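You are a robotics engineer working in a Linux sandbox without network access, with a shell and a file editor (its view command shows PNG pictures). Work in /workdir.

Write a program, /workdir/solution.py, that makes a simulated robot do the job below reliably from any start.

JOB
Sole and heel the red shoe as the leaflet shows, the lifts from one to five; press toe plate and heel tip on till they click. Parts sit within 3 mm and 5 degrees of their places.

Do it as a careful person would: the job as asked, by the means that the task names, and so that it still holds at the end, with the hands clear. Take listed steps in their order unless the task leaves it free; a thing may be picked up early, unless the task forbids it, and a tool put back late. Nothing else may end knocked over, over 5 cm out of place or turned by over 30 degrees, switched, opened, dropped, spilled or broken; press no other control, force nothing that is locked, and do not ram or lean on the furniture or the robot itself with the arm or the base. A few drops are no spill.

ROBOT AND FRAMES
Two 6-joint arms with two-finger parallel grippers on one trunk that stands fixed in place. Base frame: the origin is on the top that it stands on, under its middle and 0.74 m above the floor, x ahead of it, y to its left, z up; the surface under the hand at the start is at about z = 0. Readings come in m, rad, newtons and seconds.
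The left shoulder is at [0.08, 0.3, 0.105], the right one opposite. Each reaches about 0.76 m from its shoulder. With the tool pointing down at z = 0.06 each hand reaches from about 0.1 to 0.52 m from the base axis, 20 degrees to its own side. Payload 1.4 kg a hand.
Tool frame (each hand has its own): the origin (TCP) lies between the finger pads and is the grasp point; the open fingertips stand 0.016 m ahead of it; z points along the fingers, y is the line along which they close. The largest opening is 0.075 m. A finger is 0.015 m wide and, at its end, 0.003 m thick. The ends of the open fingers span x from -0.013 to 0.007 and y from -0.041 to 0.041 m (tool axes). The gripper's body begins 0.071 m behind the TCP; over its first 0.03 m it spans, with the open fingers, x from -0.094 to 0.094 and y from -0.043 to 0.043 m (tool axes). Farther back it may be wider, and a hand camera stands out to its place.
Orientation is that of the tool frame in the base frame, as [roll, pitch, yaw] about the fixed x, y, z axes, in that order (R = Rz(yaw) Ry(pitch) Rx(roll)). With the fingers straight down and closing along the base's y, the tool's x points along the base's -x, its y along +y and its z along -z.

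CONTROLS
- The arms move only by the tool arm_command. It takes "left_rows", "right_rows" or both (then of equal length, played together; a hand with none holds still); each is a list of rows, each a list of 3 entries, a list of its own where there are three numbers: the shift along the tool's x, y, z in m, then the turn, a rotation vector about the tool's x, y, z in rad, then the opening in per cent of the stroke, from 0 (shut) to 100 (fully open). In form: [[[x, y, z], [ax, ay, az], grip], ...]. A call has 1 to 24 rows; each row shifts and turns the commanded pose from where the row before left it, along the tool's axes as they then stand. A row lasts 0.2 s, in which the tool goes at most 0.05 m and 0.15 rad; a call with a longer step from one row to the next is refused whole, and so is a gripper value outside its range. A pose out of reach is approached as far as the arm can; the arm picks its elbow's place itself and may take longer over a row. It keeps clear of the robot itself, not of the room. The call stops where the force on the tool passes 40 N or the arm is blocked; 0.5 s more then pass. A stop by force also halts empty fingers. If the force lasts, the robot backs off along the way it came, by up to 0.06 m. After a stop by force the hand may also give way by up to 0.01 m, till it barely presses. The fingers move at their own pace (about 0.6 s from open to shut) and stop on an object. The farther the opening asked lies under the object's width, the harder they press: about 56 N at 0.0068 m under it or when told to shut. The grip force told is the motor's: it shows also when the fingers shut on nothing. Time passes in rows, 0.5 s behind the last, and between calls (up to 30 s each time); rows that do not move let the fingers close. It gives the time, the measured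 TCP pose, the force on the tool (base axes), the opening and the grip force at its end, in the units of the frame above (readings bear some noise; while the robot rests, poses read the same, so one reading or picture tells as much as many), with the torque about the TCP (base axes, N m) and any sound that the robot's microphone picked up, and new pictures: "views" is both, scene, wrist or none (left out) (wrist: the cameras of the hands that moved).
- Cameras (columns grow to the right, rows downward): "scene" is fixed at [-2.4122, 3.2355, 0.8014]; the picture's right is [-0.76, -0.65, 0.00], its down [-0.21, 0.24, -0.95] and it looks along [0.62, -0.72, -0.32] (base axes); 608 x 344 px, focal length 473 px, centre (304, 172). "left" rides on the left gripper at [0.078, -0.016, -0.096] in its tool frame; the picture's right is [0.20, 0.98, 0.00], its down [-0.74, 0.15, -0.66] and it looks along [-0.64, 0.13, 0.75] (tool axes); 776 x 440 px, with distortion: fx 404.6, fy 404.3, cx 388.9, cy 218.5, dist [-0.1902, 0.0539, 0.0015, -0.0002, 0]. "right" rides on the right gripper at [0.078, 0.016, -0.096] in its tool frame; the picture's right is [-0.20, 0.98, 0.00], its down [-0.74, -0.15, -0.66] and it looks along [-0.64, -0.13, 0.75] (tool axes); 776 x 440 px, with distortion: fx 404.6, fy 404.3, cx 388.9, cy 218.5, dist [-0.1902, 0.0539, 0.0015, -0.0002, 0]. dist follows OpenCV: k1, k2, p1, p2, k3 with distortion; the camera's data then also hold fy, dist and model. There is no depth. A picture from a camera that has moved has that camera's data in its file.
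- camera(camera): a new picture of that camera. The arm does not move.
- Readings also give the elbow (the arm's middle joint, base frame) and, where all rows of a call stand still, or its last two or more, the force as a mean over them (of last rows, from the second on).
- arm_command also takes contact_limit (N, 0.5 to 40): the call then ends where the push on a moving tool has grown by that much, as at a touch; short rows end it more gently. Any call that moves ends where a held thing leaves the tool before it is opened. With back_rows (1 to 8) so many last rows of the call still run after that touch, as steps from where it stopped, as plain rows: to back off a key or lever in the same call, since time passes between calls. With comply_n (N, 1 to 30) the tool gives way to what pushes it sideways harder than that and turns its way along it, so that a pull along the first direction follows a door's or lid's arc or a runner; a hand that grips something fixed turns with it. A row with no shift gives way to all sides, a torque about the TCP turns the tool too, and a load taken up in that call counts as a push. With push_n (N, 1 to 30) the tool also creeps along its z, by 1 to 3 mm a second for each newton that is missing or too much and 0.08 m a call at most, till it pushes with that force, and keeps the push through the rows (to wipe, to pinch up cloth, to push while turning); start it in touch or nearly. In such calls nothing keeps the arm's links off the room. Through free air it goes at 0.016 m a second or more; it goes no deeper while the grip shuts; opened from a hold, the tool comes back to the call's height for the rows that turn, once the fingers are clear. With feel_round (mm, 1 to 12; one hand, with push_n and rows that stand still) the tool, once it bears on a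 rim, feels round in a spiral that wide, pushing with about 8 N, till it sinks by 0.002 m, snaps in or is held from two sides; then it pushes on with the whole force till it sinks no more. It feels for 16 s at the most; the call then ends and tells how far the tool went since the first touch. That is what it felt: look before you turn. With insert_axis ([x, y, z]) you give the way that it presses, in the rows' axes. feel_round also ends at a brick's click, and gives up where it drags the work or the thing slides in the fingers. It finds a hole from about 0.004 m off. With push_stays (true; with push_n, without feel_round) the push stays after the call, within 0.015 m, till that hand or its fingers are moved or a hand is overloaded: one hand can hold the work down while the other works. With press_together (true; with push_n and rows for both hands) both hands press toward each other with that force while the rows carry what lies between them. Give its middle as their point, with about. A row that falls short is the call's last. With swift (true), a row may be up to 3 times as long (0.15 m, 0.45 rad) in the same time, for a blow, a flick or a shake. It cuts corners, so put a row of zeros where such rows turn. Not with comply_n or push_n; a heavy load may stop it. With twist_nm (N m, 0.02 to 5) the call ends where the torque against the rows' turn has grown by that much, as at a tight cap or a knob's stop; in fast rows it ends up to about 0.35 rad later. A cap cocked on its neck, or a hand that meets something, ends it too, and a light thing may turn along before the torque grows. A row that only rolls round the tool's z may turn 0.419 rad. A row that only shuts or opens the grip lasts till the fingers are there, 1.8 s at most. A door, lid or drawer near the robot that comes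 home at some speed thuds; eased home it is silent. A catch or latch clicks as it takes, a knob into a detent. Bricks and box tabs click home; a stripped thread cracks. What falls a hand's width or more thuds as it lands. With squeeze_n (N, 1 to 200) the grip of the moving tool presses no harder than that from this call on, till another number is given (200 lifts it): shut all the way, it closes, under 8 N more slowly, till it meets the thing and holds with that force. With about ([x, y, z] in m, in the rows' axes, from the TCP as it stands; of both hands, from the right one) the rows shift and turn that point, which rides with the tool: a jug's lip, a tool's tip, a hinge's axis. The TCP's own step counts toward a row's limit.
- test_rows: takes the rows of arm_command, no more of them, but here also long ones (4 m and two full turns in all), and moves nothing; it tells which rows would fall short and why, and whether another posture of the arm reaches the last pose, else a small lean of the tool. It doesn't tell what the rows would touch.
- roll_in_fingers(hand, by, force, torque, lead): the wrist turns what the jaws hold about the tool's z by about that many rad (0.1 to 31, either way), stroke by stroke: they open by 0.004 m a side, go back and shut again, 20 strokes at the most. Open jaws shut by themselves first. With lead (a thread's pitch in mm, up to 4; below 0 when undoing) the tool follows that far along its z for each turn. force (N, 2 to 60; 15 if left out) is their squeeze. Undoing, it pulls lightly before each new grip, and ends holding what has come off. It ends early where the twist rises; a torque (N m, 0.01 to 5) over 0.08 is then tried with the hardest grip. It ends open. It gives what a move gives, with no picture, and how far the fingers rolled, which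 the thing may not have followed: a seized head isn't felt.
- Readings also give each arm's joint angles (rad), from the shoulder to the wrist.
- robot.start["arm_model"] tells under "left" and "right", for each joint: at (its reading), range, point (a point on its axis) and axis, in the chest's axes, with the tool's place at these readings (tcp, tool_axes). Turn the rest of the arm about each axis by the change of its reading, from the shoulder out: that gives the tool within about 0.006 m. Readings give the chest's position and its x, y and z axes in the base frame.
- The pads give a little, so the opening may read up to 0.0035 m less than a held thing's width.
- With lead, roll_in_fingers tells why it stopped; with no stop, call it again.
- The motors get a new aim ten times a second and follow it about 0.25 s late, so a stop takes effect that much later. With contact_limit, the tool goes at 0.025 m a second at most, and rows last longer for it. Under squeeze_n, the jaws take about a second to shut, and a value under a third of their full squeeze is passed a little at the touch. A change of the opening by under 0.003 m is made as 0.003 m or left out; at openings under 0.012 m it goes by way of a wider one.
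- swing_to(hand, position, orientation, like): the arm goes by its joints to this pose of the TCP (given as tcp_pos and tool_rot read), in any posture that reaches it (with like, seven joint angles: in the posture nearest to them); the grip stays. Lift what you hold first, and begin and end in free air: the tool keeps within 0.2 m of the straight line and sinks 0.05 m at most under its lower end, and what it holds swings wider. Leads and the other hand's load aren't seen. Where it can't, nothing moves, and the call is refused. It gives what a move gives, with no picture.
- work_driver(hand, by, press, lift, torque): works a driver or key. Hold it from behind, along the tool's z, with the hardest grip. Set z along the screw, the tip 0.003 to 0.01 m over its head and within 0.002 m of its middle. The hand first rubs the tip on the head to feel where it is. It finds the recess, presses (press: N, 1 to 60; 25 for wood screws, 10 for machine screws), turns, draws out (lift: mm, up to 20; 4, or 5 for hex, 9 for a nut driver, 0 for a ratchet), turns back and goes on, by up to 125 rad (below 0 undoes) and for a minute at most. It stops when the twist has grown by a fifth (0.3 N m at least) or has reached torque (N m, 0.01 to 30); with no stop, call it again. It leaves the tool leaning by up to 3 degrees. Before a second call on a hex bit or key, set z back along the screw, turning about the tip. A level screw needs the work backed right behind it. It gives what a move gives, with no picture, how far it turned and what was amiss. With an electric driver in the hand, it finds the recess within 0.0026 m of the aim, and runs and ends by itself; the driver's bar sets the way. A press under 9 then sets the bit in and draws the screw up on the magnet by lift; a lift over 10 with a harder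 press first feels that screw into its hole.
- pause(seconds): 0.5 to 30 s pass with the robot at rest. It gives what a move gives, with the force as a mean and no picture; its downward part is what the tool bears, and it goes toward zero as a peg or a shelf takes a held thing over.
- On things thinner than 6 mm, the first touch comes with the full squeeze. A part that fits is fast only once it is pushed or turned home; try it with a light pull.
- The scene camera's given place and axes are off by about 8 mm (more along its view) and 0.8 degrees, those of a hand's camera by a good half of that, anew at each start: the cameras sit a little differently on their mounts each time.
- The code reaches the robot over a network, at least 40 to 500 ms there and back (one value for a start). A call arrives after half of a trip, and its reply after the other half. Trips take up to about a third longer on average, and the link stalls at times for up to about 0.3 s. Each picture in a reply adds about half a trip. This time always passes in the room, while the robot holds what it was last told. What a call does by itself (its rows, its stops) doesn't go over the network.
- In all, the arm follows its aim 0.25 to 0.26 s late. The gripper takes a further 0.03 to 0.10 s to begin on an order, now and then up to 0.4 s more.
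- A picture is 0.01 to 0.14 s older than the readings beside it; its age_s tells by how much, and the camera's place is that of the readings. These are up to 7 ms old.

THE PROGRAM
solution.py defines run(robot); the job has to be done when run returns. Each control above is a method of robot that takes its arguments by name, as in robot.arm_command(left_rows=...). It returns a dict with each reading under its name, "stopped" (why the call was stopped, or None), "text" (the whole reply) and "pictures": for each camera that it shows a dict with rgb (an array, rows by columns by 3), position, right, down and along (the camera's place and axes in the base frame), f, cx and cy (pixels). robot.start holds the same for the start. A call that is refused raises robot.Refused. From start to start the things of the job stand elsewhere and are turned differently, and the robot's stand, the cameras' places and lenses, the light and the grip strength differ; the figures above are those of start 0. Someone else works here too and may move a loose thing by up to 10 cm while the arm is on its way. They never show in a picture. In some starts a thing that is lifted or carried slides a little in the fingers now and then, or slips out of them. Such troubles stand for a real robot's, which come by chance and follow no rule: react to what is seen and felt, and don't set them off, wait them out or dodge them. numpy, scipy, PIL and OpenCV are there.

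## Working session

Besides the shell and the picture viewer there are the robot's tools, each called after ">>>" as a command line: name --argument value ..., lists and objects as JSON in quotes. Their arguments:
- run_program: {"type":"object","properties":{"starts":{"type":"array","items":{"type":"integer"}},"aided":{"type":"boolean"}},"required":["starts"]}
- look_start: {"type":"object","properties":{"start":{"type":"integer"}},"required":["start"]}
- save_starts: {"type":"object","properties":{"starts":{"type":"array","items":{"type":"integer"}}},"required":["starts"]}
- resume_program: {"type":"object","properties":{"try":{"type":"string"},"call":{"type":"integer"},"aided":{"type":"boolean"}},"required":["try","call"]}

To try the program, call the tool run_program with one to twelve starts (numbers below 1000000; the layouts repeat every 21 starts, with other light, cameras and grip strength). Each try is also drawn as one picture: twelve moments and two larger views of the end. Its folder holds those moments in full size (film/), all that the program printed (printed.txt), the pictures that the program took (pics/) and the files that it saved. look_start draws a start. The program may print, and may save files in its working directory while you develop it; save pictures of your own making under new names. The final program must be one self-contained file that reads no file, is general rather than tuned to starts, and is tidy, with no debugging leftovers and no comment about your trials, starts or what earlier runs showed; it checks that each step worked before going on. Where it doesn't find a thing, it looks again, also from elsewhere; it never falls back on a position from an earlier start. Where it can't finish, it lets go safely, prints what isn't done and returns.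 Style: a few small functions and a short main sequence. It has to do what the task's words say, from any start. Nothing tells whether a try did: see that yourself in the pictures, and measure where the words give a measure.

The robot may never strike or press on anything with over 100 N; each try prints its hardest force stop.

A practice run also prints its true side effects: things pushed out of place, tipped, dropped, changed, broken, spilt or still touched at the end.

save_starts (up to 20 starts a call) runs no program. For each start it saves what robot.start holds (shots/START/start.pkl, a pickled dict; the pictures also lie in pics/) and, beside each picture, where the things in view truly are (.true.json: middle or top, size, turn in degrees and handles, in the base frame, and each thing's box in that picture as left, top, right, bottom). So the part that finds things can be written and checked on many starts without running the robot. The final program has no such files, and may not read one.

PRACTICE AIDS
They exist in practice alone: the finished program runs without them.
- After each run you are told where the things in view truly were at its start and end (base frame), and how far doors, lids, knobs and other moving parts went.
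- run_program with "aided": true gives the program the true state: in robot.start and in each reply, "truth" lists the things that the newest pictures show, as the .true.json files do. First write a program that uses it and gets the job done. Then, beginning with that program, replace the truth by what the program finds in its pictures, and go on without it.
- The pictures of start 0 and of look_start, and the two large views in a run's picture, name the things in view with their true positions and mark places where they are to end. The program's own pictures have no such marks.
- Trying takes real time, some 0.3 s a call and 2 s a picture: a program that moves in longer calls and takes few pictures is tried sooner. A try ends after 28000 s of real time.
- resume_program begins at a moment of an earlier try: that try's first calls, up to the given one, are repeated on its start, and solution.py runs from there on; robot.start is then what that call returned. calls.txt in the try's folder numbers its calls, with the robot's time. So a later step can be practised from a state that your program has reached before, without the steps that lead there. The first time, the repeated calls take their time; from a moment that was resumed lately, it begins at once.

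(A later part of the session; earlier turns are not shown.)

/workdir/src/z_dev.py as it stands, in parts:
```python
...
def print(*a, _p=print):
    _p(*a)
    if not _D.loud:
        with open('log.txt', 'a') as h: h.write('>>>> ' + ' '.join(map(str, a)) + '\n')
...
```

```bash
cd /workdir && cat src/d_arm.py
```

```text
# ---------------------------------------------------------------- arms

def camera_pose(picture):
    axes = np.transpose([picture[key] for key in ("right", "down", "along")])
    return pose(picture["position"], Rotation.from_matrix(axes).as_rotvec())


class Arm:
    """One arm. Poses of its tool are true ones: the readings put right by the calibration."""

    MASSES = np.array([0, 0, 1.15, 0.73, 0.22, 0.4, 0.7])
    SOFTNESS = np.array([0, 0.04, 0.03, 0.7, 0.8, 0.29]) * DEG
    PLAY = np.array([0.08, 0.03, 0.01, 0.01, 0.045, 0.055]) * DEG

    def __init__(self, robot, hand):
        self.robot, self.hand, start = robot, hand, robot.start
        model = start["arm_model"][hand]
        self.moving = np.ptp(model["range"], axis=1) > 0.1
        self.at, self.limits, points, axes = (np.array(model[key])[self.moving] for key in ("at", "range", "point", "axis"))
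        self.limits[0] = -1.45, 1.45
        self.points, self.axes = points + start["chest position"], unit(axes)
        turn = Rotation.from_matrix(np.transpose(model["tool_axes"])).as_rotvec()
        self.home = pose(np.add(model["tcp"], start["chest position"]), turn)
        self.base, self.offsets, self.flange, self.local = np.eye(4), np.zeros(6), np.eye(4), np.eye(4)
        self.q, self.slack, self.opening = None, np.zeros(6), 100
        self.held, self.grasp, self.grasps, self.span = None, None, [], 0
        self.heard, self.bias = "", np.eye(4)
        self.read(start)
        self.aim = self.reading
        self.mount = self.told_mount = inv(self.reading) @ camera_pose(start["pictures"][hand])

    def chain(self, q):
        """The tool's pose, the joints' twists, the torques of the arm's weight and the joints' places."""
        T, axes, points = np.eye(4), [], []
        for axis, point, angle in zip(self.axes, self.points, q - self.at):
            axes.append(T[:3, :3] @ axis)
            points.append(apply(T, point))
            joint = pose(turn=axis * angle)
            joint[:3, 3] = point - joint[:3, :3] @ point
            T = T @ joint
        T, axes, points = T @ self.home, np.array(axes), np.array(points)
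        levers = np.r_[points, [apply(T, np.array([0.01, 0, -0.1]))]] - points[:, None]
        moments = (np.triu(np.tile(self.MASSES, (6, 1)))[:, :, None] * levers).sum(1)
        torques = 9.81 * (axes[:, 1] * moments[:, 0] - axes[:, 0] * moments[:, 1])
        return T, np.c_[np.cross(points, axes), axes].T, torques, points

    def joints(self, T, q):
        """The joint angles near q that give a pose; None where there are none."""
        for _ in range(22):
            now, twists, *_ = self.chain(q)
            miss = log(inv(now) @ T)
            if np.abs(miss).max() < 1e-5:
                return q
            J = adjoint(inv(now)) @ twists
            step = np.linalg.solve(J.T @ J + 1e-6 * np.eye(6), J.T @ miss)
            q = q + step * min(1, 0.4 / np.abs(step).max())
        return None

    def read(self, reply):
        told = {key[len(self.hand) + 1:]: value for key, value in reply.items() if key.startswith(self.hand)}
        self.force, self.width = np.array(told["ft_force"]), told["grip_width"]
        turn = Rotation.from_euler("xyz", told["tool_rot"]).as_rotvec()
        self.told = pose(told["tcp_pos"], turn)
        self.stand(self.told @ self.bias, np.array(told["joint angles"])[self.moving])

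    def stand(self, reading, angles):
        """Take in a reading of the tool's pose, and reckon how the joints bend and where they stand in their play."""
        q = self.joints(reading, angles)
        q = angles if q is None else q
        self.slack = (self.slack - (q - (q if self.q is None else self.q))).clip(-self.PLAY, self.PLAY)
        self.reading, self.q, self.bent = reading, q, q + self.slack + self.SOFTNESS * self.chain(q)[2]

    def tool(self, q=None):
        """The tool's true pose, now or at other joint readings."""
        bent = self.bent if q is None else q + self.SOFTNESS * self.chain(q)[2]
        return self.base @ self.chain(bent + self.offsets)[0] @ self.flange @ self.local

    def camera(self):
        return self.tool() @ self.mount

    def solve(self, T, q):
        """The joint readings at which the tool truly stands at T; None where there are none."""
        q = self.joints(inv(self.base) @ T @ inv(self.flange @ self.local), q)
        return None if q is None else q - self.offsets - self.SOFTNESS * self.chain(q - self.offsets)[2]

    def nearest(self, T, spare=0.015):
        """The joint readings for T, cut back to the joints' limits."""
        for seed in self.at, self.q:
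            q = self.solve(T, seed)
            if q is not None:
                return q.clip(self.limits[:, 0] + spare, self.limits[:, 1] - spare)
        raise Missed(f"The {self.hand} hand cannot reach a place.")

    def margin(self, T):
        """How far the joints stay from their limits with the tool at T."""
        q = self.solve(T, self.at)
        return -1 if q is None else min((q - self.limits[:, 0]).min(), (self.limits[:, 1] - q).min())

    def forearm(self, T):
        """Points along the forearm and the wrist with the tool at T."""
        q = self.solve(T, self.at)
        if q is None:
            return np.zeros((0, 3))
        reading, _, _, points = self.chain(q)
        return apply(T @ inv(reading), np.r_[np.linspace(points[2], points[3], 7), np.linspace(points[3], points[4], 3)])

    def reaches(self, *poses):
        """Whether the arm can go through these poses without meeting itself."""
        way = [self.aim] + [self.chain(self.nearest(T))[0] for T in poses]
        return "fall short" not in self.robot.test_rows(**{self.hand + "_rows": self.rows(way)})["text"]

    def rows(self, way):
        steps = [log(inv(a) @ b) for a, b in zip(way, way[1:])]
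        return [[step[:3].tolist(), step[3:].tolist(), self.opening] for step in steps]

    def send(self, rows, **options):
        """Play the rows; tell whether they ran to their end."""
        for first in range(0, len(rows), 24):
            reply = self.robot.arm_command(**{self.hand + "_rows": rows[first:first + 24]}, views="none", **options)
            self.read(reply)
            self.heard += str(reply.get("heard", ""))
            stopped = reply["stopped"] or any("out of reach" in key for key in reply)
            self.aim = self.reading if stopped else self.aim
            if self.held and self.width < self.span - 9 * MM:
                raise Missed(f"The {self.held.name} slipped from the fingers.")
            if stopped:
                return False
        return True

    def follow(self, way, **options):
        """Go along poses as they read."""
        self.aim = way[-1]
        return self.send(self.rows(way), **options)

    def swing(self, *stations, pace=0.03):
        """Go by the joints through the stations."""
        way = [self.chain(self.q)[0]]
        for a, b in zip((self.q, *stations), stations):
            fine = [self.chain(q)[0] for q in np.linspace(a, b, 9)]
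            steps = np.array([log(inv(A) @ B) for A, B in zip(fine, fine[1:])])
            count = int(8 * max(norm(steps[:, :3], axis=1).max() / pace, norm(steps[:, 3:], axis=1).max() / 0.13)) + 1
            way += [self.chain(q)[0] for q in np.linspace(a, b, count + 1)[1:]]
        return self.follow(way)

    def line(self, start, end, pace, **options):
        step = log(inv(start) @ end)
        count = int(max(norm(step[:3]) / pace, norm(step[3:]) / 0.08)) + 1
        return self.follow([start @ exp(step * t) for t in np.linspace(0, 1, count + 1)], **options)

    def go(self, T, gain=0.7, pace=0.01, **options):
        """Go straight to a pose, making up the given share of what the last move fell short by."""
        q = self.nearest(T)
        q = q - (self.slack + self.q - q).clip(-self.PLAY, self.PLAY)
        return self.line(self.aim @ exp(gain * log(inv(self.aim) @ self.reading)), self.chain(q)[0], pace, **options)

    def shift(self, by, pace=0.01, **options):
        """Shift the commanded pose, which may lie beyond a touch."""
        turn = self.aim[:3, :3] @ self.tool()[:3, :3].T
        return self.line(self.aim, pose(turn @ by) @ self.aim, pace, **options)

    def open(self, width, **options):
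        """Set the opening of the fingers."""
        self.opening = float(np.clip(100 * width / 0.075, 0, 100))
        self.send([[[0, 0, 0], [0, 0, 0], self.opening]] * 2, **options)

    def press(self, force, along=(0, 0, 0)):
        """Push straight down with a force, standing still or going along a shift."""
        turn, count = self.tool()[:3, :3], 7 + int(norm(along) / 0.004)
        rows = [[(along @ turn / count).tolist(), [0, 0, 0], self.opening]] * count
        self.send(rows, push_n=force, insert_axis=(-turn[2]).tolist())
        self.aim = self.reading

    def picture(self):
        picture = self.robot.camera(camera=self.hand)["pictures"][self.hand]
        self.stand(camera_pose(picture) @ inv(self.told_mount), self.q)
        self.bias = inv(self.told) @ self.reading
        return View(picture)
```

```bash
cd /workdir && cat src/e_world.py
```

```text
# ---------------------------------------------------------------- the world

class Mark:
    """A thing at rest, with what is known of its pose before any picture."""

    def __init__(self, shape, T, sigma):
        self.shape, self.pose, self.prior, self.sigma, self.columns = shape, T, T, sigma, None


class World:
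    """Where the things lie and how the arms err, as all pictures so far are best explained."""

    ARM_SIGMA = np.r_[spread((15, 8, 8), 1), np.array([1, 1, 1, 4, 4, 4]) * DEG, spread(1, 0.25)]
    LOCAL_SIGMA, FIT_SIGMA = spread(0.3, 0.1), spread(0.15, 0.3)

    def __init__(self, robot):
        self.left, self.right = self.arms = Arm(robot, "left"), Arm(robot, "right")
        self.left.columns, self.right.columns = np.arange(36).reshape(2, 18)
        self.marks, self.shots, self.shoe, self.boards = [], [], None, {}
        self.loose, self.stock, self.places, self.last, self.blocked = list(PARTS), list(PARTS), {}, {}, []
        self.covariance = np.diag(np.tile(self.ARM_SIGMA, 2) ** 2)

    def add(self, shape, T, sigma):
        mark = Mark(shape, T, sigma)
        mark.columns = len(self.covariance) + np.arange(6)
        self.marks.append(mark)
        self.covariance = block_diag(self.covariance, np.diag(sigma ** 2))
        return mark

    def effects(self, arm, bent):
        """The tool's pose at these joint angles, and how each error of the arm moves it."""
        chain, twists, *_ = arm.chain(bent + arm.offsets)
        back = adjoint(inv(chain @ arm.flange))
        return arm.base @ chain @ arm.flange, np.c_[back, back @ twists, np.eye(6)]

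    def adjust(self):
        """One Gauss-Newton step on the arms' errors and the marks' poses. Each picture has a small error of its own."""
        hold = 1 / np.concatenate([self.ARM_SIGMA] * 2 + [mark.sigma for mark in self.marks]) ** 2
        state = np.concatenate([np.r_[log(arm.base), arm.offsets, log(arm.flange)] for arm in self.arms]
                               + [log(inv(mark.prior) @ mark.pose) for mark in self.marks])
        H, g, systems = np.diag(hold), -hold * state, []
        for shot in self.shots:
            tool, effects = self.effects(shot.arm, shot.bent)
            columns = np.concatenate([shot.arm.columns] + [mark.columns for mark in shot.fits])
            misses = [log(inv(tool @ shot.arm.mount @ fit.pose) @ mark.pose) for mark, fit in shot.fits.items()]
            B = np.vstack([-adjoint(inv(mark.pose) @ tool) for mark in shot.fits])
            W, J = shot.info * shot.trust[:, None], np.c_[B @ effects, np.eye(len(B))]
            gain = np.linalg.solve(np.diag(shot.calm / self.LOCAL_SIGMA ** 2) + B.T @ W @ B, B.T @ W)
            pull = J.T @ (W - W @ B @ gain)
            H[np.ix_(columns, columns)] += pull @ J
            g[columns] -= pull @ np.concatenate(misses)
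            systems.append((shot, columns, np.concatenate(misses), J, B, gain))
        self.covariance = inv(H)
        step = self.covariance @ g
        for arm in self.arms:
            base, offsets, flange = step[arm.columns].reshape(3, 6)
            arm.base, arm.offsets, arm.flange = arm.base @ exp(base), arm.offsets + offsets, arm.flange @ exp(flange)
        for mark in self.marks:
            mark.pose = mark.pose @ exp(step[mark.columns])
        for shot, columns, miss, J, B, gain in systems:
            miss = miss + J @ step[columns]
            local = -gain @ miss
            miss = miss + B @ local
            shot.trust = np.repeat(1 / (1 + (miss * (shot.info @ miss)).reshape(-1, 6).sum(1) / 12), 6)
            shot.calm, shot.arm.local = min(1, 10 / (4 + norm(local / self.LOCAL_SIGMA) ** 2)), exp(local)
        return np.abs(step).max()

    def note(self, arm, fits):
        """Take in the fits of one picture."""
        floor = np.diag(self.FIT_SIGMA ** 2)
        info = block_diag(*[fit.info @ inv(np.eye(6) + floor @ fit.info) for fit in fits.values()])
        self.shots.append(SimpleNamespace(arm=arm, bent=arm.bent, fits=fits, info=info, trust=np.ones(len(info)), calm=1))
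        for turn in range(8):
            if self.adjust() < 0.002 and turn:
                break

    def doubt(self, arm, mark):
        """The covariance of the mark's pose as the arm's camera will see it."""
        tool, effects = self.effects(arm, arm.bent)
        B, columns = -adjoint(inv(mark.pose) @ tool), np.r_[arm.columns, mark.columns]
        J = np.c_[B @ effects, np.eye(6)]
        return J @ self.covariance[np.ix_(columns, columns)] @ J.T + B * (2 * self.LOCAL_SIGMA) ** 2 @ B.T

    def sight(self, view, arm, mark, least):
        """The fit of a mark where it is expected; None where it does not show there."""
        T = inv(arm.camera()) @ mark.pose
        blockers = [] if mark is self.shoe else [(self.shoe.shape, inv(arm.camera()) @ self.shoe.pose)]
        if norm(T[:3, 3]) > 0.45 or len(view.edges(mark.shape, T, blockers)[0]) < 25:
            return None
        fit = view.track(mark.shape, T, 2 * self.doubt(arm, mark), blockers)
        return fit if fit.support > least and fit.share > 0.2 and (mark is self.shoe or facing(fit.pose) > 0.25) else None

    def snap(self, arm):
        """A picture in which the fingers are known to hide things."""
        view = arm.picture()
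        view.blockers = [(finger_shape(arm.width), inv(arm.mount))]
        return view

    def look(self, arm):
        """Take a picture and learn from all known things in it. Gives the view and their fits."""
        view = self.snap(arm)
        if arm.held and arm.grasps:
            self.fit_held(view, arm)
        things = [(self.shoe, 0.5)] + [(mark, 0.5 - part.faint) for part, mark in self.places.items()]
        fits = {mark: fit for mark, least in things if (fit := self.sight(view, arm, mark, least))}
        if fits:
            self.note(arm, fits)
        else:
            arm.local = np.eye(4)
        return view, fits

    def fit_held(self, view, arm):
        """Find how the held part sits in the fingers: in one of the ways that it has sat, unless it has plainly slid."""
        part, shape, seen, tight = arm.held, arm.held.shape, view.beside(arm.held), spread(0.35, (0.4, 0.4, 1))
        T = max((inv(arm.mount) @ grasp for grasp in arm.grasps), key=lambda T: seen.refine(shape, T, tight).support)
        for wide in spread(2, 4), spread(6, 12):
            fit, moved = seen.check(part, T, tight, wide)
            if fit.support > 0.6:
                break
        if fit.support < 0.4:
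            raise Missed(f"The {part.name} does not show in the fingers.")
        arm.grasp = arm.mount @ fit.pose
        arm.grasps += [arm.grasp] * moved
        view.blockers.append((shape, fit.pose))

    def fit_fingers(self, arm):
        """Find how the camera sits on the hand, from its open fingers; tell whether they showed well."""
        moves = np.random.default_rng(0).normal(size=(6000, 6)) * spread((6, 4, 6), 0)
        fit = arm.picture().search(finger_shape(arm.width), inv(arm.mount), moves, sigma=spread(6, 0.3))[0]
        if fit.support > 0.7:
            arm.mount = inv(fit.pose)
        return fit.support > 0.7

    def spot_shoe(self, arm):
        """Seek the shoe at the largest red patch in a picture; tell whether it is there."""
        view, eye = self.snap(arm), arm.camera()
        red, green, blue = cv2.GaussianBlur(view.rgb, (0, 0), 2).transpose(2, 0, 1) + 10
        _, labels, sizes, _ = cv2.connectedComponentsWithStats(((red > 2.3 * np.maximum(green, blue))
                                                                & view.free(())).astype(np.uint8))
        if sizes[1:, 4].max(initial=0) < 2500:
            return False
        patch = meet(eye, np.argwhere(labels == 1 + sizes[1:, 4].argmax())[::10, ::-1], SHOE_HEIGHT - 0.005)
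        middle, shape, fits = patch.mean(0), shoe_shape(), []
        way = np.linalg.svd(patch - middle, full_matrices=False)[2][0]
        moves = np.random.default_rng(0).normal(size=(30000, 6)) * spread((18, 18, 10), (3, 3, 7))
        moves = moves @ adjoint(pose((0.09, 0, 0.02))).T
        for yaw in np.arctan2(way[1], way[0]) + np.array([0, np.pi]):
            T = level((*middle[:2], SHOE_HEIGHT), yaw) @ pose((-0.08, 0, 0))
            fits += view.search(shape, inv(eye) @ T, moves)
        fit = max(fits, key=lambda fit: fit.support * min(fit.share, 0.6))
        if fit.support < 0.55 or fit.share < 0.5:
            return False
        T = eye @ fit.pose
        self.shoe = self.add(shape, level((*T[:2, 3], SHOE_HEIGHT), heading(T)), spread((50, 50, 2), (0.1, 0.1, 20)))
        self.note(arm, {self.shoe: fit})
        return True

    def guesses(self, part, eye, uv):
        """Batches of poses for a part that shows at these pixels: lying, then tipped, on edge or on the shoe."""
        rng = np.random.default_rng(len(self.shots))
        yaws = np.arange(0, 2 * np.pi, max(5 * MM / part.radius, 3 * DEG))
        grid = len(uv) * len(yaws)
        kinds = [(up(part.foot), [0, BOARD_HEIGHT, BLOCK_HEIGHT, BLOCK_HEIGHT], 0, grid)]
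        if part.name in self.last:
            kinds += [(part.lying, [0, 0, BOARD_HEIGHT], DEG, 2 * grid)] * bool(part.lying[0, 2])
            kinds += [(part.lying, 0.003 + np.linspace(0, 0.25) ** 2, 16 * DEG, 3 * grid),
                      (up(0), np.linspace(0.12, 0.18), 16 * DEG, 3 * grid)]
            kinds += [(T, [0, 0, BOARD_HEIGHT], 3 * DEG, grid) for T in part.standing]
        for rest, heights, sway, count in kinds * bool(grid):
            k = rng.permutation(count)[:200000]
            places = meet(eye, uv[k % len(uv)], rng.choice(heights, (len(k), 1)) + rest[2, 3] + part.thick) - (0, 0, part.thick)
            turns = Rotation.from_euler("xyz", np.c_[sway * rng.normal(size=(len(k), 2)), yaws[k // len(uv) % len(yaws)]])
            turns, sight = turns * Rotation.from_matrix(rest[:3, :3]), eye[:3, 3] - places
            likely = (norm(sight, axis=1) < 0.4) & ((turns.apply([0, 0, 1]) * unit(sight)).sum(1) > 0.4)
            likely &= (places[:, 0] > 0.03) & (np.hypot(places[:, 0] - 0.06, np.abs(places[:, 1]) - 0.3) < 0.57)
            if heights[0] > 0.1:
                likely &= self.shoe.shape.distances(apply(inv(self.shoe.pose), places)) < 0.05
            if likely.sum() > 50:
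                yield np.c_[places, turns.as_rotvec()][likely], bool(heights[0] > 0.1)

    def sightings(self, view, eye, sides, uv, others):
        """Fits of the sides of a part round these pixels that have its colour, each with a score and its side."""
        found = []
        for side in sides:
            for moves, on_shoe in self.guesses(side, eye, uv):
                for fit in view.search(side.shape, inv(eye), moves, others[on_shoe:], plate=True):
                    colour = view.colour(side, fit.pose, others[on_shoe:])
                    rivals = [suits(other, colour) for other in HEEL_PARTS if other.board is side.board]
                    if fit.share > 0.7 and facing(fit.pose) > 0.35 and suits(side, colour) >= max([0.6, *rivals]):
                        doubtful = 0.05 * (tilt(eye @ fit.pose) > 5 * DEG) - view.markings(side, fit.pose)
                        found.append(((fit.support + fit.weakest) / 2 - doubtful, side, fit))
        return found

    def spot(self, arm, part, votes):
        """Seek a part anywhere in a new picture, either way up if it has been lost. Gives the side with the most votes."""
        (view, known), eye, lost = self.look(arm), arm.camera(), part.name in self.last
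        others = [(self.shoe.shape, inv(eye) @ self.shoe.pose)]
        others += [(other.shape, known[mark].pose) for other, mark in self.places.items() if mark in known
                   and known[mark].support > 0.65 and other.name != part.name and other.board is part.board is HEEL_BOARD]
        sides = [part, part.other][:1 + lost]
        found = self.sightings(view, eye, sides, view.patches(part, others[1:]), others)
        if found and lost:
            places = np.array([fit.pose[:3, 3] for *_, fit in found])
            for place in distinct(places, np.array([fit.support + fit.weakest for *_, fit in found]), 0.025, 2):
                near = place + 0.2 * part.radius * np.random.default_rng(0).normal(size=(400, 3))
                found += self.sightings(view, eye, sides, project(near), others)
        found.sort(key=lambda three: three[0])
        best = {side: (score, fit) for score, side, fit in found if fit.support > 0.62 and fit.weakest > 0.45}
        votes.update({side: score - 0.5 for side, (score, _) in best.items()})
        side = max(best, key=votes.get, default=None)
        if side:
            self.places.pop(side.other, None)
            self.place(side, eye @ best[side][1].pose)
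            self.note(arm, {self.places[side]: best[side][1]})
        return side

    def place(self, part, T, shift=10, turn=5):
        """Expect a part at T. One that is low down and nearly level lies flat."""
        flat = tilt(T) < 5 * DEG and T[2, 3] < 0.05
        T = level(T[:3, 3], heading(T)) if flat else T
        self.places[part] = self.add(part.shape, T, spread(shift, (0.4, 0.4, turn) if flat else turn))

    def lay_out(self, part):
        """A part found on its block tells where its board and the other parts on that are."""
        mark = self.places[part]
        if part in self.stock and abs(mark.pose[2, 3] - part.home[2, 3]) < 6 * MM and tilt(mark.pose) < 12 * DEG:
            self.boards[part.board] = Shape().add(part.board, inv(part.home)), mark
            for other in self.stock:
                if other.board is part.board and other is not part:
                    self.place(other, mark.pose @ inv(part.home) @ other.home, 3, 2)

    def forget(self, part):
        self.last[part.name] = self.places.pop(part).pose[:3, 3]

    def obstacles(self, spare=None):
        """The shapes and poses of all known things but the spared part."""
        things = [(self.shoe.shape, self.shoe), (PINS, self.shoe), *self.boards.values()] if self.shoe else []
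        things += [(part.shape, mark) for part, mark in self.places.items() if part is not spare]
        return [(TRUNK, np.eye(4))] + [(shape, mark.pose) for shape, mark in things]

    def distances(self, points, spare=None):
        """About how far each of the points is from the things on the table."""
        return np.min([shape.distances(apply(inv(T), points)) for shape, T in self.obstacles(spare)], axis=0)

    def board_gaps(self, part, T):
        """About how far each edge point of a part at T is from the boards."""
        gaps = [shape.distances(apply(inv(mark.pose) @ T, part.shape.points)) for shape, mark in self.boards.values()]
        return np.min([np.ones(len(part.shape.points)), *gaps], axis=0)

    def rest(self, part):
        """The pose of a part, raised a little where it seems to sink into the table or a board."""
        def sunk(T):
            return -np.minimum(apply(T, part.shape.points)[:, 2], self.board_gaps(part, T)).clip(max=0).sum()

        return min((up(height * MM) @ self.places[part].pose for height in range(9)), key=sunk)

    def stands_out(self, part):
        """Whether a part's face lies clear of the shoe, so that it is not merely some edges of the shoe itself."""
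        face = apply(inv(self.shoe.pose) @ self.places[part].pose, part.face)
        return np.median(self.shoe.shape.distances(face)) > 2.5 * MM

    def other(self, arm):
        return self.arms[arm is self.left]

    def nearer(self, point):
        """The arms, first the one on whose side a point lies."""
        return self.arms if point[1] > 0.06 else self.arms[::-1]

    def seat(self, part):
        return self.shoe.pose @ part.seat

    def join(self, part):
        """From now on the part belongs to the shoe."""
        self.shoe.shape.add(part.shape, part.seat)
        self.loose.remove(part)
        self.places.pop(part, None)
```

```bash
cd /workdir && sed -n 1,200p src/c_vision.py
```

```text
# ---------------------------------------------------------------- pictures

FOCAL, CENTRE, CANVAS = 404.6, np.array([480., 270.]), (960, 540)
LENS = np.array([[FOCAL, 0, CENTRE[0]], [0, FOCAL, CENTRE[1]], [0, 0, 1]])
LOOSE, LINING_TINT = spread(3, 3), -0.42
Fit = namedtuple("Fit", "pose support share info weakest")


def project(points):
    return FOCAL * points[..., :2] / np.maximum(points[..., 2:], 0.02) + CENTRE


def rates(T, points, normals):
    """By how many pixels the edge points of a shape at T move along their normals, for each small motion of it."""
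    X = apply(T, points)
    pull = FOCAL / X[:, 2:] * np.c_[normals, -(normals * X[:, :2]).sum(1) / X[:, 2]] @ T[:3, :3]
    return np.c_[pull, np.cross(points, pull)]


def facing(T):
    """How squarely the top of a thing at T faces the camera, from -1 to 1."""
    return -unit(T[:3, 3]) @ T[:3, 2]


def pixels(image, uv):
    u, v = np.moveaxis(np.rint(uv).clip(0, np.array(CANVAS) - 1).astype(int), -1, 0)
    return image[v, u]


def suits(part, rgb):
    """How well colours suit a part, from 0 to 1."""
    red, green, blue = np.moveaxis(np.log(rgb + 10), -1, 0)
    slack = (0.12, 0.2, 0.4) + 0.25 * np.r_[np.abs(part.colour[:2]) + part.black, 0]
    return 1 / (1 + norm((np.stack([red - green, blue - green, green], -1) - part.colour) / slack, axis=-1) ** 4 / 60)


def meet(eye, uv, height):
    """Where the rays of a camera through these pixels meet a level plane."""
    rays = np.c_[(uv - CENTRE) / FOCAL, np.ones(len(uv))] @ eye[:3, :3].T
    return eye[:3, 3] + rays * (height - eye[2, 3]) / np.minimum(rays[:, 2:], -0.01)


def distinct(moves, scores, apart, count):
    """The best moves, no two of them near each other."""
    moves, best = moves[np.argsort(-scores)[:20000]], []
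    while len(moves) and len(best) < count:
        best.append(moves[0])
        moves = moves[(np.abs(moves - moves[0]) > apart).any(1)]
    return np.array(best)


def hidden(points, eye, planes, margin):
    """Which points the eye cannot see for a convex solid, given by its planes."""
    out = points @ planes[:, :3].T + planes[:, 3] - margin
    rate = (eye - points) @ planes[:, :3].T
    t = -out / np.where(np.abs(rate) < 1e-9, 1e-9, rate)
    enter = np.where(rate <= -1e-9, t, 0).max(1).clip(0)
    return enter < np.where(rate > -1e-9, t, 1).min(1).clip(None, 1)


class View:
    """An undistorted hand camera picture with its colour gradients. Poses are in the camera's frame."""

    def __init__(self, picture):
        lens = np.array([[picture["f"], 0, picture["cx"]], [0, picture["fy"], picture["cy"]], [0, 0, 1]])
        maps = cv2.initUndistortRectifyMap(lens, np.array(picture["dist"], float), None, LENS, CANVAS, cv2.CV_32FC1)
        raw = picture["rgb"].astype(np.float32)
        self.rgb = cv2.remap(raw, *maps, cv2.INTER_CUBIC, borderMode=cv2.BORDER_REPLICATE).clip(0, 255)
        covered = cv2.remap(np.ones(raw.shape[:2], np.uint8), *maps, cv2.INTER_NEAREST)
        self.inside = cv2.erode(covered, np.ones((9, 9))) > 0
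        smooth, light = cv2.GaussianBlur(self.rgb, (0, 0), 0.7), 32 * (cv2.GaussianBlur(self.rgb, (0, 0), 8) + 30)
        self.gx, self.gy = cv2.Scharr(smooth, -1, 1, 0) / light, cv2.Scharr(smooth, -1, 0, 1) / light
        self.blockers, self.maps = [], {}

    def unblocked(self, X, blockers):
        """Which points lie in the picture with nothing in front of them."""
        seen = pixels(self.inside, project(X)) & (X[:, 2] > 0.03)
        for shape, T in [*self.blockers, *blockers]:
            back = inv(T)
            for _, planes, _ in shape.solids:
                seen[seen] = ~hidden(apply(back, X[seen]), back[:3, 3], planes, 0.7 * MM)
        return seen

    def edges(self, shape, T, blockers=()):
        """The shape's edge points in sight, and the normals of the edges in the picture."""
        eye = inv(T)[:3, 3]
        sight = unit(eye - shape.points)
        points = shape.points + shape.radii[:, None] * unit(np.cross(shape.tangents, sight))
        X = apply(T, points)
        seen = self.unblocked(X, blockers) & ((shape.walls * sight).sum(1) >= shape.slants)
        for owner, planes, _ in shape.solids:
            k = seen & (shape.owners != owner)
            seen[k] = ~hidden(points[k], eye, planes, 0.2 * MM)
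        along = project(X + 1e-4 * shape.tangents @ T[:3, :3].T) - project(X)
        return points[seen], unit(along[seen] @ [[0, 1], [-1, 0]])

    def profile(self, uv, normals, reach):
        """At half-pixel steps along each normal: the strength of the nearest edge, its offset and its firmness."""
        steps = np.arange(-reach - 0.5, reach + 0.6, 0.5)
        grid = (uv[:, None] + steps[:, None] * normals[:, None]).astype(np.float32)
        gx, gy = (cv2.remap(g, grid, None, cv2.INTER_CUBIC) for g in (self.gx, self.gy))
        nx, ny = normals.T[:, :, None, None]
        power = norm(gx * nx + gy * ny, axis=2)
        firm = (power - norm(gy * nx - gx * ny, axis=2)).clip(0)[:, 1:-1]
        a, b, c = power[:, :-2], power[:, 1:-1], power[:, 2:]
        peak = (b >= a) & (b > c) & (b > 0.3 * cv2.dilate(power, np.ones((1, 11)))[:, 1:-1])
        offsets = steps[1:-1] + (0.25 * (a - c) / np.minimum(a - 2 * b + c, -1e-9)).clip(-0.5, 0.5)
        return b, offsets, peak * firm ** 2 / (firm ** 2 + 0.03 ** 2)

    def measure(self, uv, normals, reach):
        """Offset and firmness of the best edge along each normal, nearer ones being preferred."""
        power, offsets, firm = self.profile(uv, normals, reach + 0.5)
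        best = np.arange(len(uv)), (firm * power ** 0.3 * np.exp(-(offsets / reach) ** 2)).argmax(1)
        return offsets[best], firm[best]

    def refine(self, shape, T, sigma, blockers=(), prior=None, reaches=(2, 2)):
        """Pull the pose T onto the picture's edges, held softly to the prior pose."""
        prior, hold = T if prior is None else prior, np.diag(1 / sigma ** 2)
        for reach in reaches:
            points, normals = self.edges(shape, T, blockers)
            if len(points) < 15:
                return Fit(T, 0, 0, np.zeros((6, 6)), 0)
            uv = project(apply(T, points))
            offsets, firm = self.measure(uv, normals, reach)
            target = (uv * normals).sum(1) + offsets
            for _ in range(3):
                miss, J = target - (project(apply(T, points)) * normals).sum(1), rates(T, points, normals)
                weight = 0.5 * firm / (1 + (miss / (0.3 * reach)) ** 2)
                info = J.T * weight @ J
                T = T @ exp(np.linalg.solve(info + hold, J.T @ (weight * miss) - hold @ log(inv(prior) @ T)))
        support = firm * np.exp(-(miss / 1.2) ** 2)
        flat = np.linalg.qr(J[:, [0, 1, 5]])[0]
        weakest = np.linalg.eigvalsh(flat.T * support @ flat)[0]
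        return Fit(T, support.mean(), len(points) / min((shape.slants <= 0).sum(), 500), info, weakest)

    def lock(self, shape, T, doubt, blockers=()):
        """The likeliest pose of a shape that is expected at T with the covariance doubt."""
        rng, root = np.random.default_rng(0), np.linalg.cholesky(doubt)
        points, normals = self.edges(shape, T, blockers)
        if len(points) < 15:
            return T
        points, normals = points[::len(points) // 300 + 1], normals[::len(points) // 300 + 1]
        J = (rates(T, points, normals) @ root).astype(np.float32)
        off = norm(J, axis=1).mean()
        if off > 7:
            return self.search(shape, T, rng.normal(size=(min(int(4 * off ** 2.5), 20000), 6)) @ root.T, blockers)[0].pose
        firm, moves = self.profile(project(apply(T, points)), normals, 25)[2], np.zeros((1, 6))
        for scatter, count in (1.3, 2500), (0.5, 30), (0.3, 30), (0.2, 30), (0.1, 30):
            moves = np.r_[moves, (moves[:, None] + scatter * rng.normal(size=(len(moves), count, 6))).reshape(-1, 6)]
            near = np.exp(-(np.subtract.outer(*[np.arange(101) / 2] * 2) / max(1.2, 0.3 * scatter * off)) ** 2)
            at = (2 * moves.astype(np.float32) @ J.T + 50.5).clip(0, 100).astype(np.int32)
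            score = 60 * (firm @ near).clip(0, 1)[np.arange(len(J)), at].mean(1) - (moves ** 2).sum(1) / 2
            moves = moves[np.argsort(-score)[:30]]
        return T @ exp(root @ moves[0])

    def track(self, shape, T, doubt, blockers=()):
        """The fit, by this picture alone, of a shape that is expected at T with the covariance doubt."""
        return self.refine(shape, self.lock(shape, T, doubt, blockers), LOOSE, blockers)

    def beside(self, part):
        """A black part shows only its outline: for that, the view with just the edges that border on black."""
        view = copy(self)
        if part.black:
            near = cv2.dilate(suits(part, cv2.blur(self.rgb, (3, 3))), np.ones((7, 7)))[..., None] > 0.7
            view.gx, view.gy, view.maps = self.gx * near, self.gy * near, {}
        return view

    def check(self, part, T, tight, wide):
        """The fit of a part that ought to be at T, and whether it plainly is elsewhere."""
        shape, lead = part.shape, 0.14 if part.black else 0.08
        near, far = (self.refine(shape, self.lock(shape, T, np.diag(sigma ** 2)), sigma, prior=T) for sigma in (tight, wide))
        points, normals = self.edges(shape, far.pose)
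        apart = ((project(apply(far.pose, points)) - project(apply(near.pose, points))) * normals).sum(1)
        return (far, True) if far.support > near.support + lead and np.mean(apart ** 2) > 1 else (near, False)

    def response(self, blur):
        """For eight directions, how near each pixel is to an edge across that direction."""
        if not self.maps:
            self.maps[0] = []
            xx, xy, yy = ((a * b) @ np.ones(3, np.float32) for a, b in
                          [(self.gx, self.gx), (self.gx, self.gy), (self.gy, self.gy)])
            for angle in np.arange(8) * np.pi / 8:
                c, s = float(np.cos(angle)), float(np.sin(angle))
                across = (c * c * xx + 2 * c * s * xy + s * s * yy).clip(0)
                firm = (np.sqrt(across) - 1.5 * np.sqrt((xx + yy - across).clip(0))).clip(0)
                self.maps[0].append(cv2.blur(firm ** 2 / (firm ** 2 + 0.03 ** 2), (3, 3)) * self.inside)
        if blur not in self.maps:
            near = [cv2.GaussianBlur(cv2.dilate(firm, np.ones((blur, blur))), (0, 0), blur / 2) for firm in self.maps[0]]
            clutter = cv2.blur(sum(near) / 8, (21, 21))
            self.maps[blur] = np.stack([firm - clutter for firm in near], -1)
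        return self.maps[blur]

    def free(self, blockers):
        """Mask of the picture outside the blockers."""
        mask = self.inside.astype(np.uint8)
        for shape, T in [*self.blockers, *blockers]:
            for _, _, corners in shape.solids:
                outline = cv2.convexHull(project(apply(T, corners)).clip(-3000, 3000).astype(np.int32))
                cv2.fillConvexPoly(mask, outline, 0)
        return cv2.erode(mask, np.ones((7, 7))) > 0
```

```bash
cd /workdir && n=$(grep -an "insert heel tip" runs/085_start151/log.txt | head -1 | cut -d: -f1); sed -n "$((n-22)),$((n))p" runs/085_start151/log.txt | cut -c1-170; cat mont.py; python mont.py 085_start151:646,649,651,659,672,678
```

```text
[618 725s] set_down right
[618 725s] choose_berth right
[621 725s]   berth [ 200.  120.    0.    0.   -0. -100.]
[624 735s]     check 0.92/0.9 True [ 0.8 -0.1 -4.9  3.   0.7  3.4]
[624 735s]   held 0.92/0.8 moved [ 0.6 -0.5 -5.3  3.   0.7  3.1] w 0.0514
[624 735s]   look r shoe:0.85/0.8/0.2 loc [ 0.1 -0.1  0. ] F [-2.1 -7.2 -2.1] 
[626 739s]    !! stopped in row 5 (right hand): the force on the tool changed by as much as  []
[626 739s] let_go right
[630 742s]   look r heelt:0.96/0.9/1.0 loc [-0. -0.  0.] F [-0.4 -2.6 -1.6] 
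[630 742s]    advance -> False
[630 742s] advance heel tip
[630 742s] confirm heel tip
[633 753s]   look l heelt:0.97/0.9/1.0 loc [ 0.1  0.  -0.1] F [-1.1 -1.4  1.3] 
[633 753s]    confirm -> <<run_path>.Arm object at 0x7fb18830a900>
[633 753s] choose_grip heel tip
[634 753s]   grip left tilt 15 [ 0.1 -0.   0.   0.   0.  90. ] (np.float64(0.0668245), True) at [196.5 120.9   2.1  -0.    0.  -97.6]
[634 753s] pick left heel tip  
[637 757s]   look l heelt:0.94/0.9/1.0 loc [ 0.2 -0.2 -0.1] F [ 0.   0.  -0.4] 
[639 759s]   look l heelt:0.94/0.9/1.0 loc [0.  0.2 0. ] F [-0.7  0.7  1.3] 
[642 761s]   look l heelt:0.94/0.9/1.0 loc [ 0.1 -0.2  0.1] F [-0.3  0.   1.7] 
[644 762s]   look l heelt:0.93/0.8/1.0 loc [ 0.  -0.3  0. ] F [-1.   1.   4.5] 
[647 766s]   look l  loc [0. 0. 0.] F [ 0.5  0.3 -2.1] 
[647 766s] insert heel tip
import sys,glob,cv2,numpy as np
ims=[]
for a in sys.argv[1:]:
    run,ns=a.split(':')
    for n in ns.split(','):
        f=glob.glob(f'runs/{run}/pics/{int(n):03d}_*.png')[0]
        im=cv2.resize(cv2.imread(f),(388,220),interpolation=cv2.INTER_AREA); im=np.clip(255*(im/255.)**.8,0,255).astype(np.uint8)
        cv2.putText(im,run[-3:]+' '+f.split('/')[-1][:-4],(4,14),0,.5,(0,255,255),1,cv2.LINE_AA);ims.append(im)
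ims+=[0*ims[0]]*(-len(ims)%4)
cv2.imwrite('tmp/m.png',np.vstack([np.hstack(ims[i:i+4]) for i in range(0,len(ims),4)]))Traceback (most recent call last):
  File "/workdir/mont.py", line 6, in <module>
    f=glob.glob(f'runs/{run}/pics/{int(n):03d}_*.png')[0]
      ~~~~~~~~~~~~~~~~~~~~~~~~~~~~~~~~~~~~~~~~~~~~~~~~^^^
IndexError: list index out of range
```

```bash
cd /workdir && python - <<'E'
import cv2,numpy as np
ims=[]
for n in (647,649,651,659,672,678):
    im=cv2.imread(f'runs/085_start151/o{n}.jpg')
    if im is None: print(n,'none'); continue
    c=im[150:450,280:700] if n<670 else im[100:400,280:700]
    c=np.clip(255*(c/255.)**.6,0,255).astype(np.uint8)
    ims.append(cv2.resize(c,None,fx=1.3,fy=1.3,interpolation=cv2.INTER_CUBIC))
ims+=[0*ims[0]]*(-len(ims)%3)
cv2.imwrite('tmp/m.png',np.vstack([np.hstack(ims[i:i+3]) for i in range(0,len(ims),3)]))
E
```

```text
(no output)
```

View /workdir/tmp/m.png

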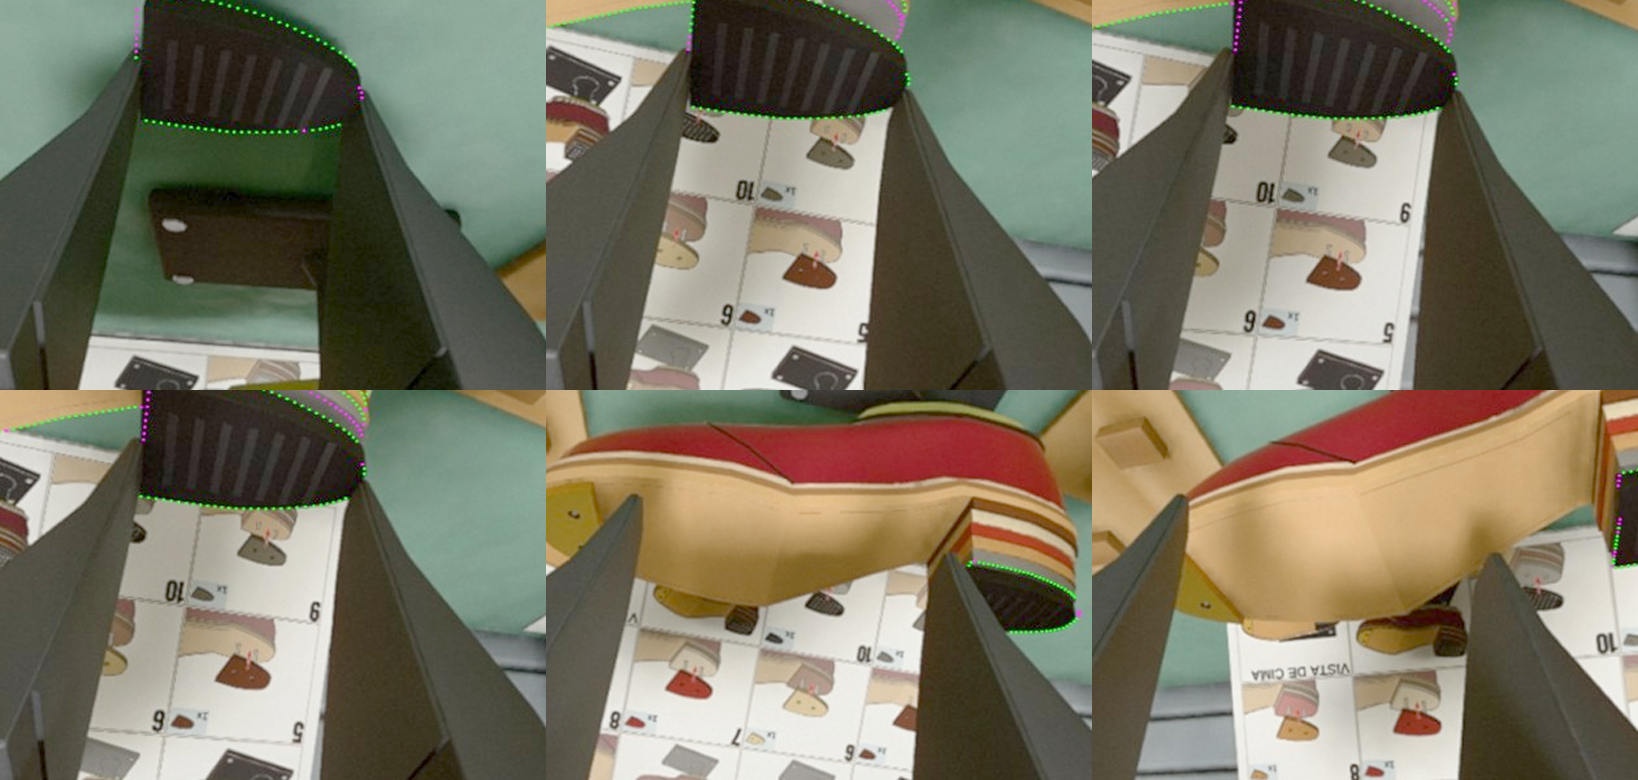

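```bash
cd /workdir && cat tmp/H.py; ls runs/085_start151/pics | sed -n '1,3p;300,304p'; ls runs/085_start151/state_6*; grep -a "check.*True" runs/0[5-8]*_start*/log.txt | wc -l
```

```text
import runpy,numpy as np,pickle,sys,glob,cv2,os,builtins
G=runpy.run_path('/workdir/tmp/sol_eval.py'); g=G['run'].__globals__; globals().update(G); g['_D'].save=False; g['_say']=lambda *a:0
print=builtins.print; _load=G['_load']; _md=G['_md']
np.set_printoptions(precision=2,suppress=True,linewidth=200)
class Run:
    def __init__(s,run):
        s.run=run; s.L=pickle.load(open(f'runs/{run}/log.pkl','rb'))
        cams=[i for i,(n,kw,r) in enumerate(s.L) if n=='camera']
        fs=[f for f in sorted(glob.glob(f'runs/{run}/pics/*.png'),key=lambda f:int(os.path.basename(f).split('_')[0])) if not os.path.basename(f).startswith('000')]
        s.files=dict(zip(cams,fs)); s.ok=len(cams)==len(fs)
    def picture(s,i):
        n,kw,r=s.L[i]; p=dict(r['pictures'][kw['camera']]); p['rgb']=cv2.imread(s.files[i])[:,:,::-1].copy(); return p
    def state(s,name): 
        w=_load(None,open(f'runs/{s.run}/state_{name}.pkl','rb').read()); return w
    def states(s,kind): return sorted(int(f.split('_')[-2-kind.count('_')]) for f in glob.glob(f'runs/{s.run}/state_*_{kind}.pkl'))
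    def snap(s,w,arm,i,lo):
        for k in range(lo+1,i):
            r=s.L[k][2]
            if s.L[k][0]=='arm_command': arm.read(r)
        p=s.picture(i); arm.stand(camera_pose(p)@inv(arm.told_mount),arm.q); arm.bias=inv(arm.told)@arm.reading
        v=View(p); v.blockers=[(finger_shape(arm.width),inv(arm.mount))]; return v
000_left.json
000_left.png
000_right.json
429_left.png
431_left.json
431_left.png
435_left.json
435_left.png
runs/085_start151/state_601_fit_part.pkl
runs/085_start151/state_605_pick.pkl
runs/085_start151/state_634_pick.pkl
runs/085_start151/state_647_insert.pkl
110
```

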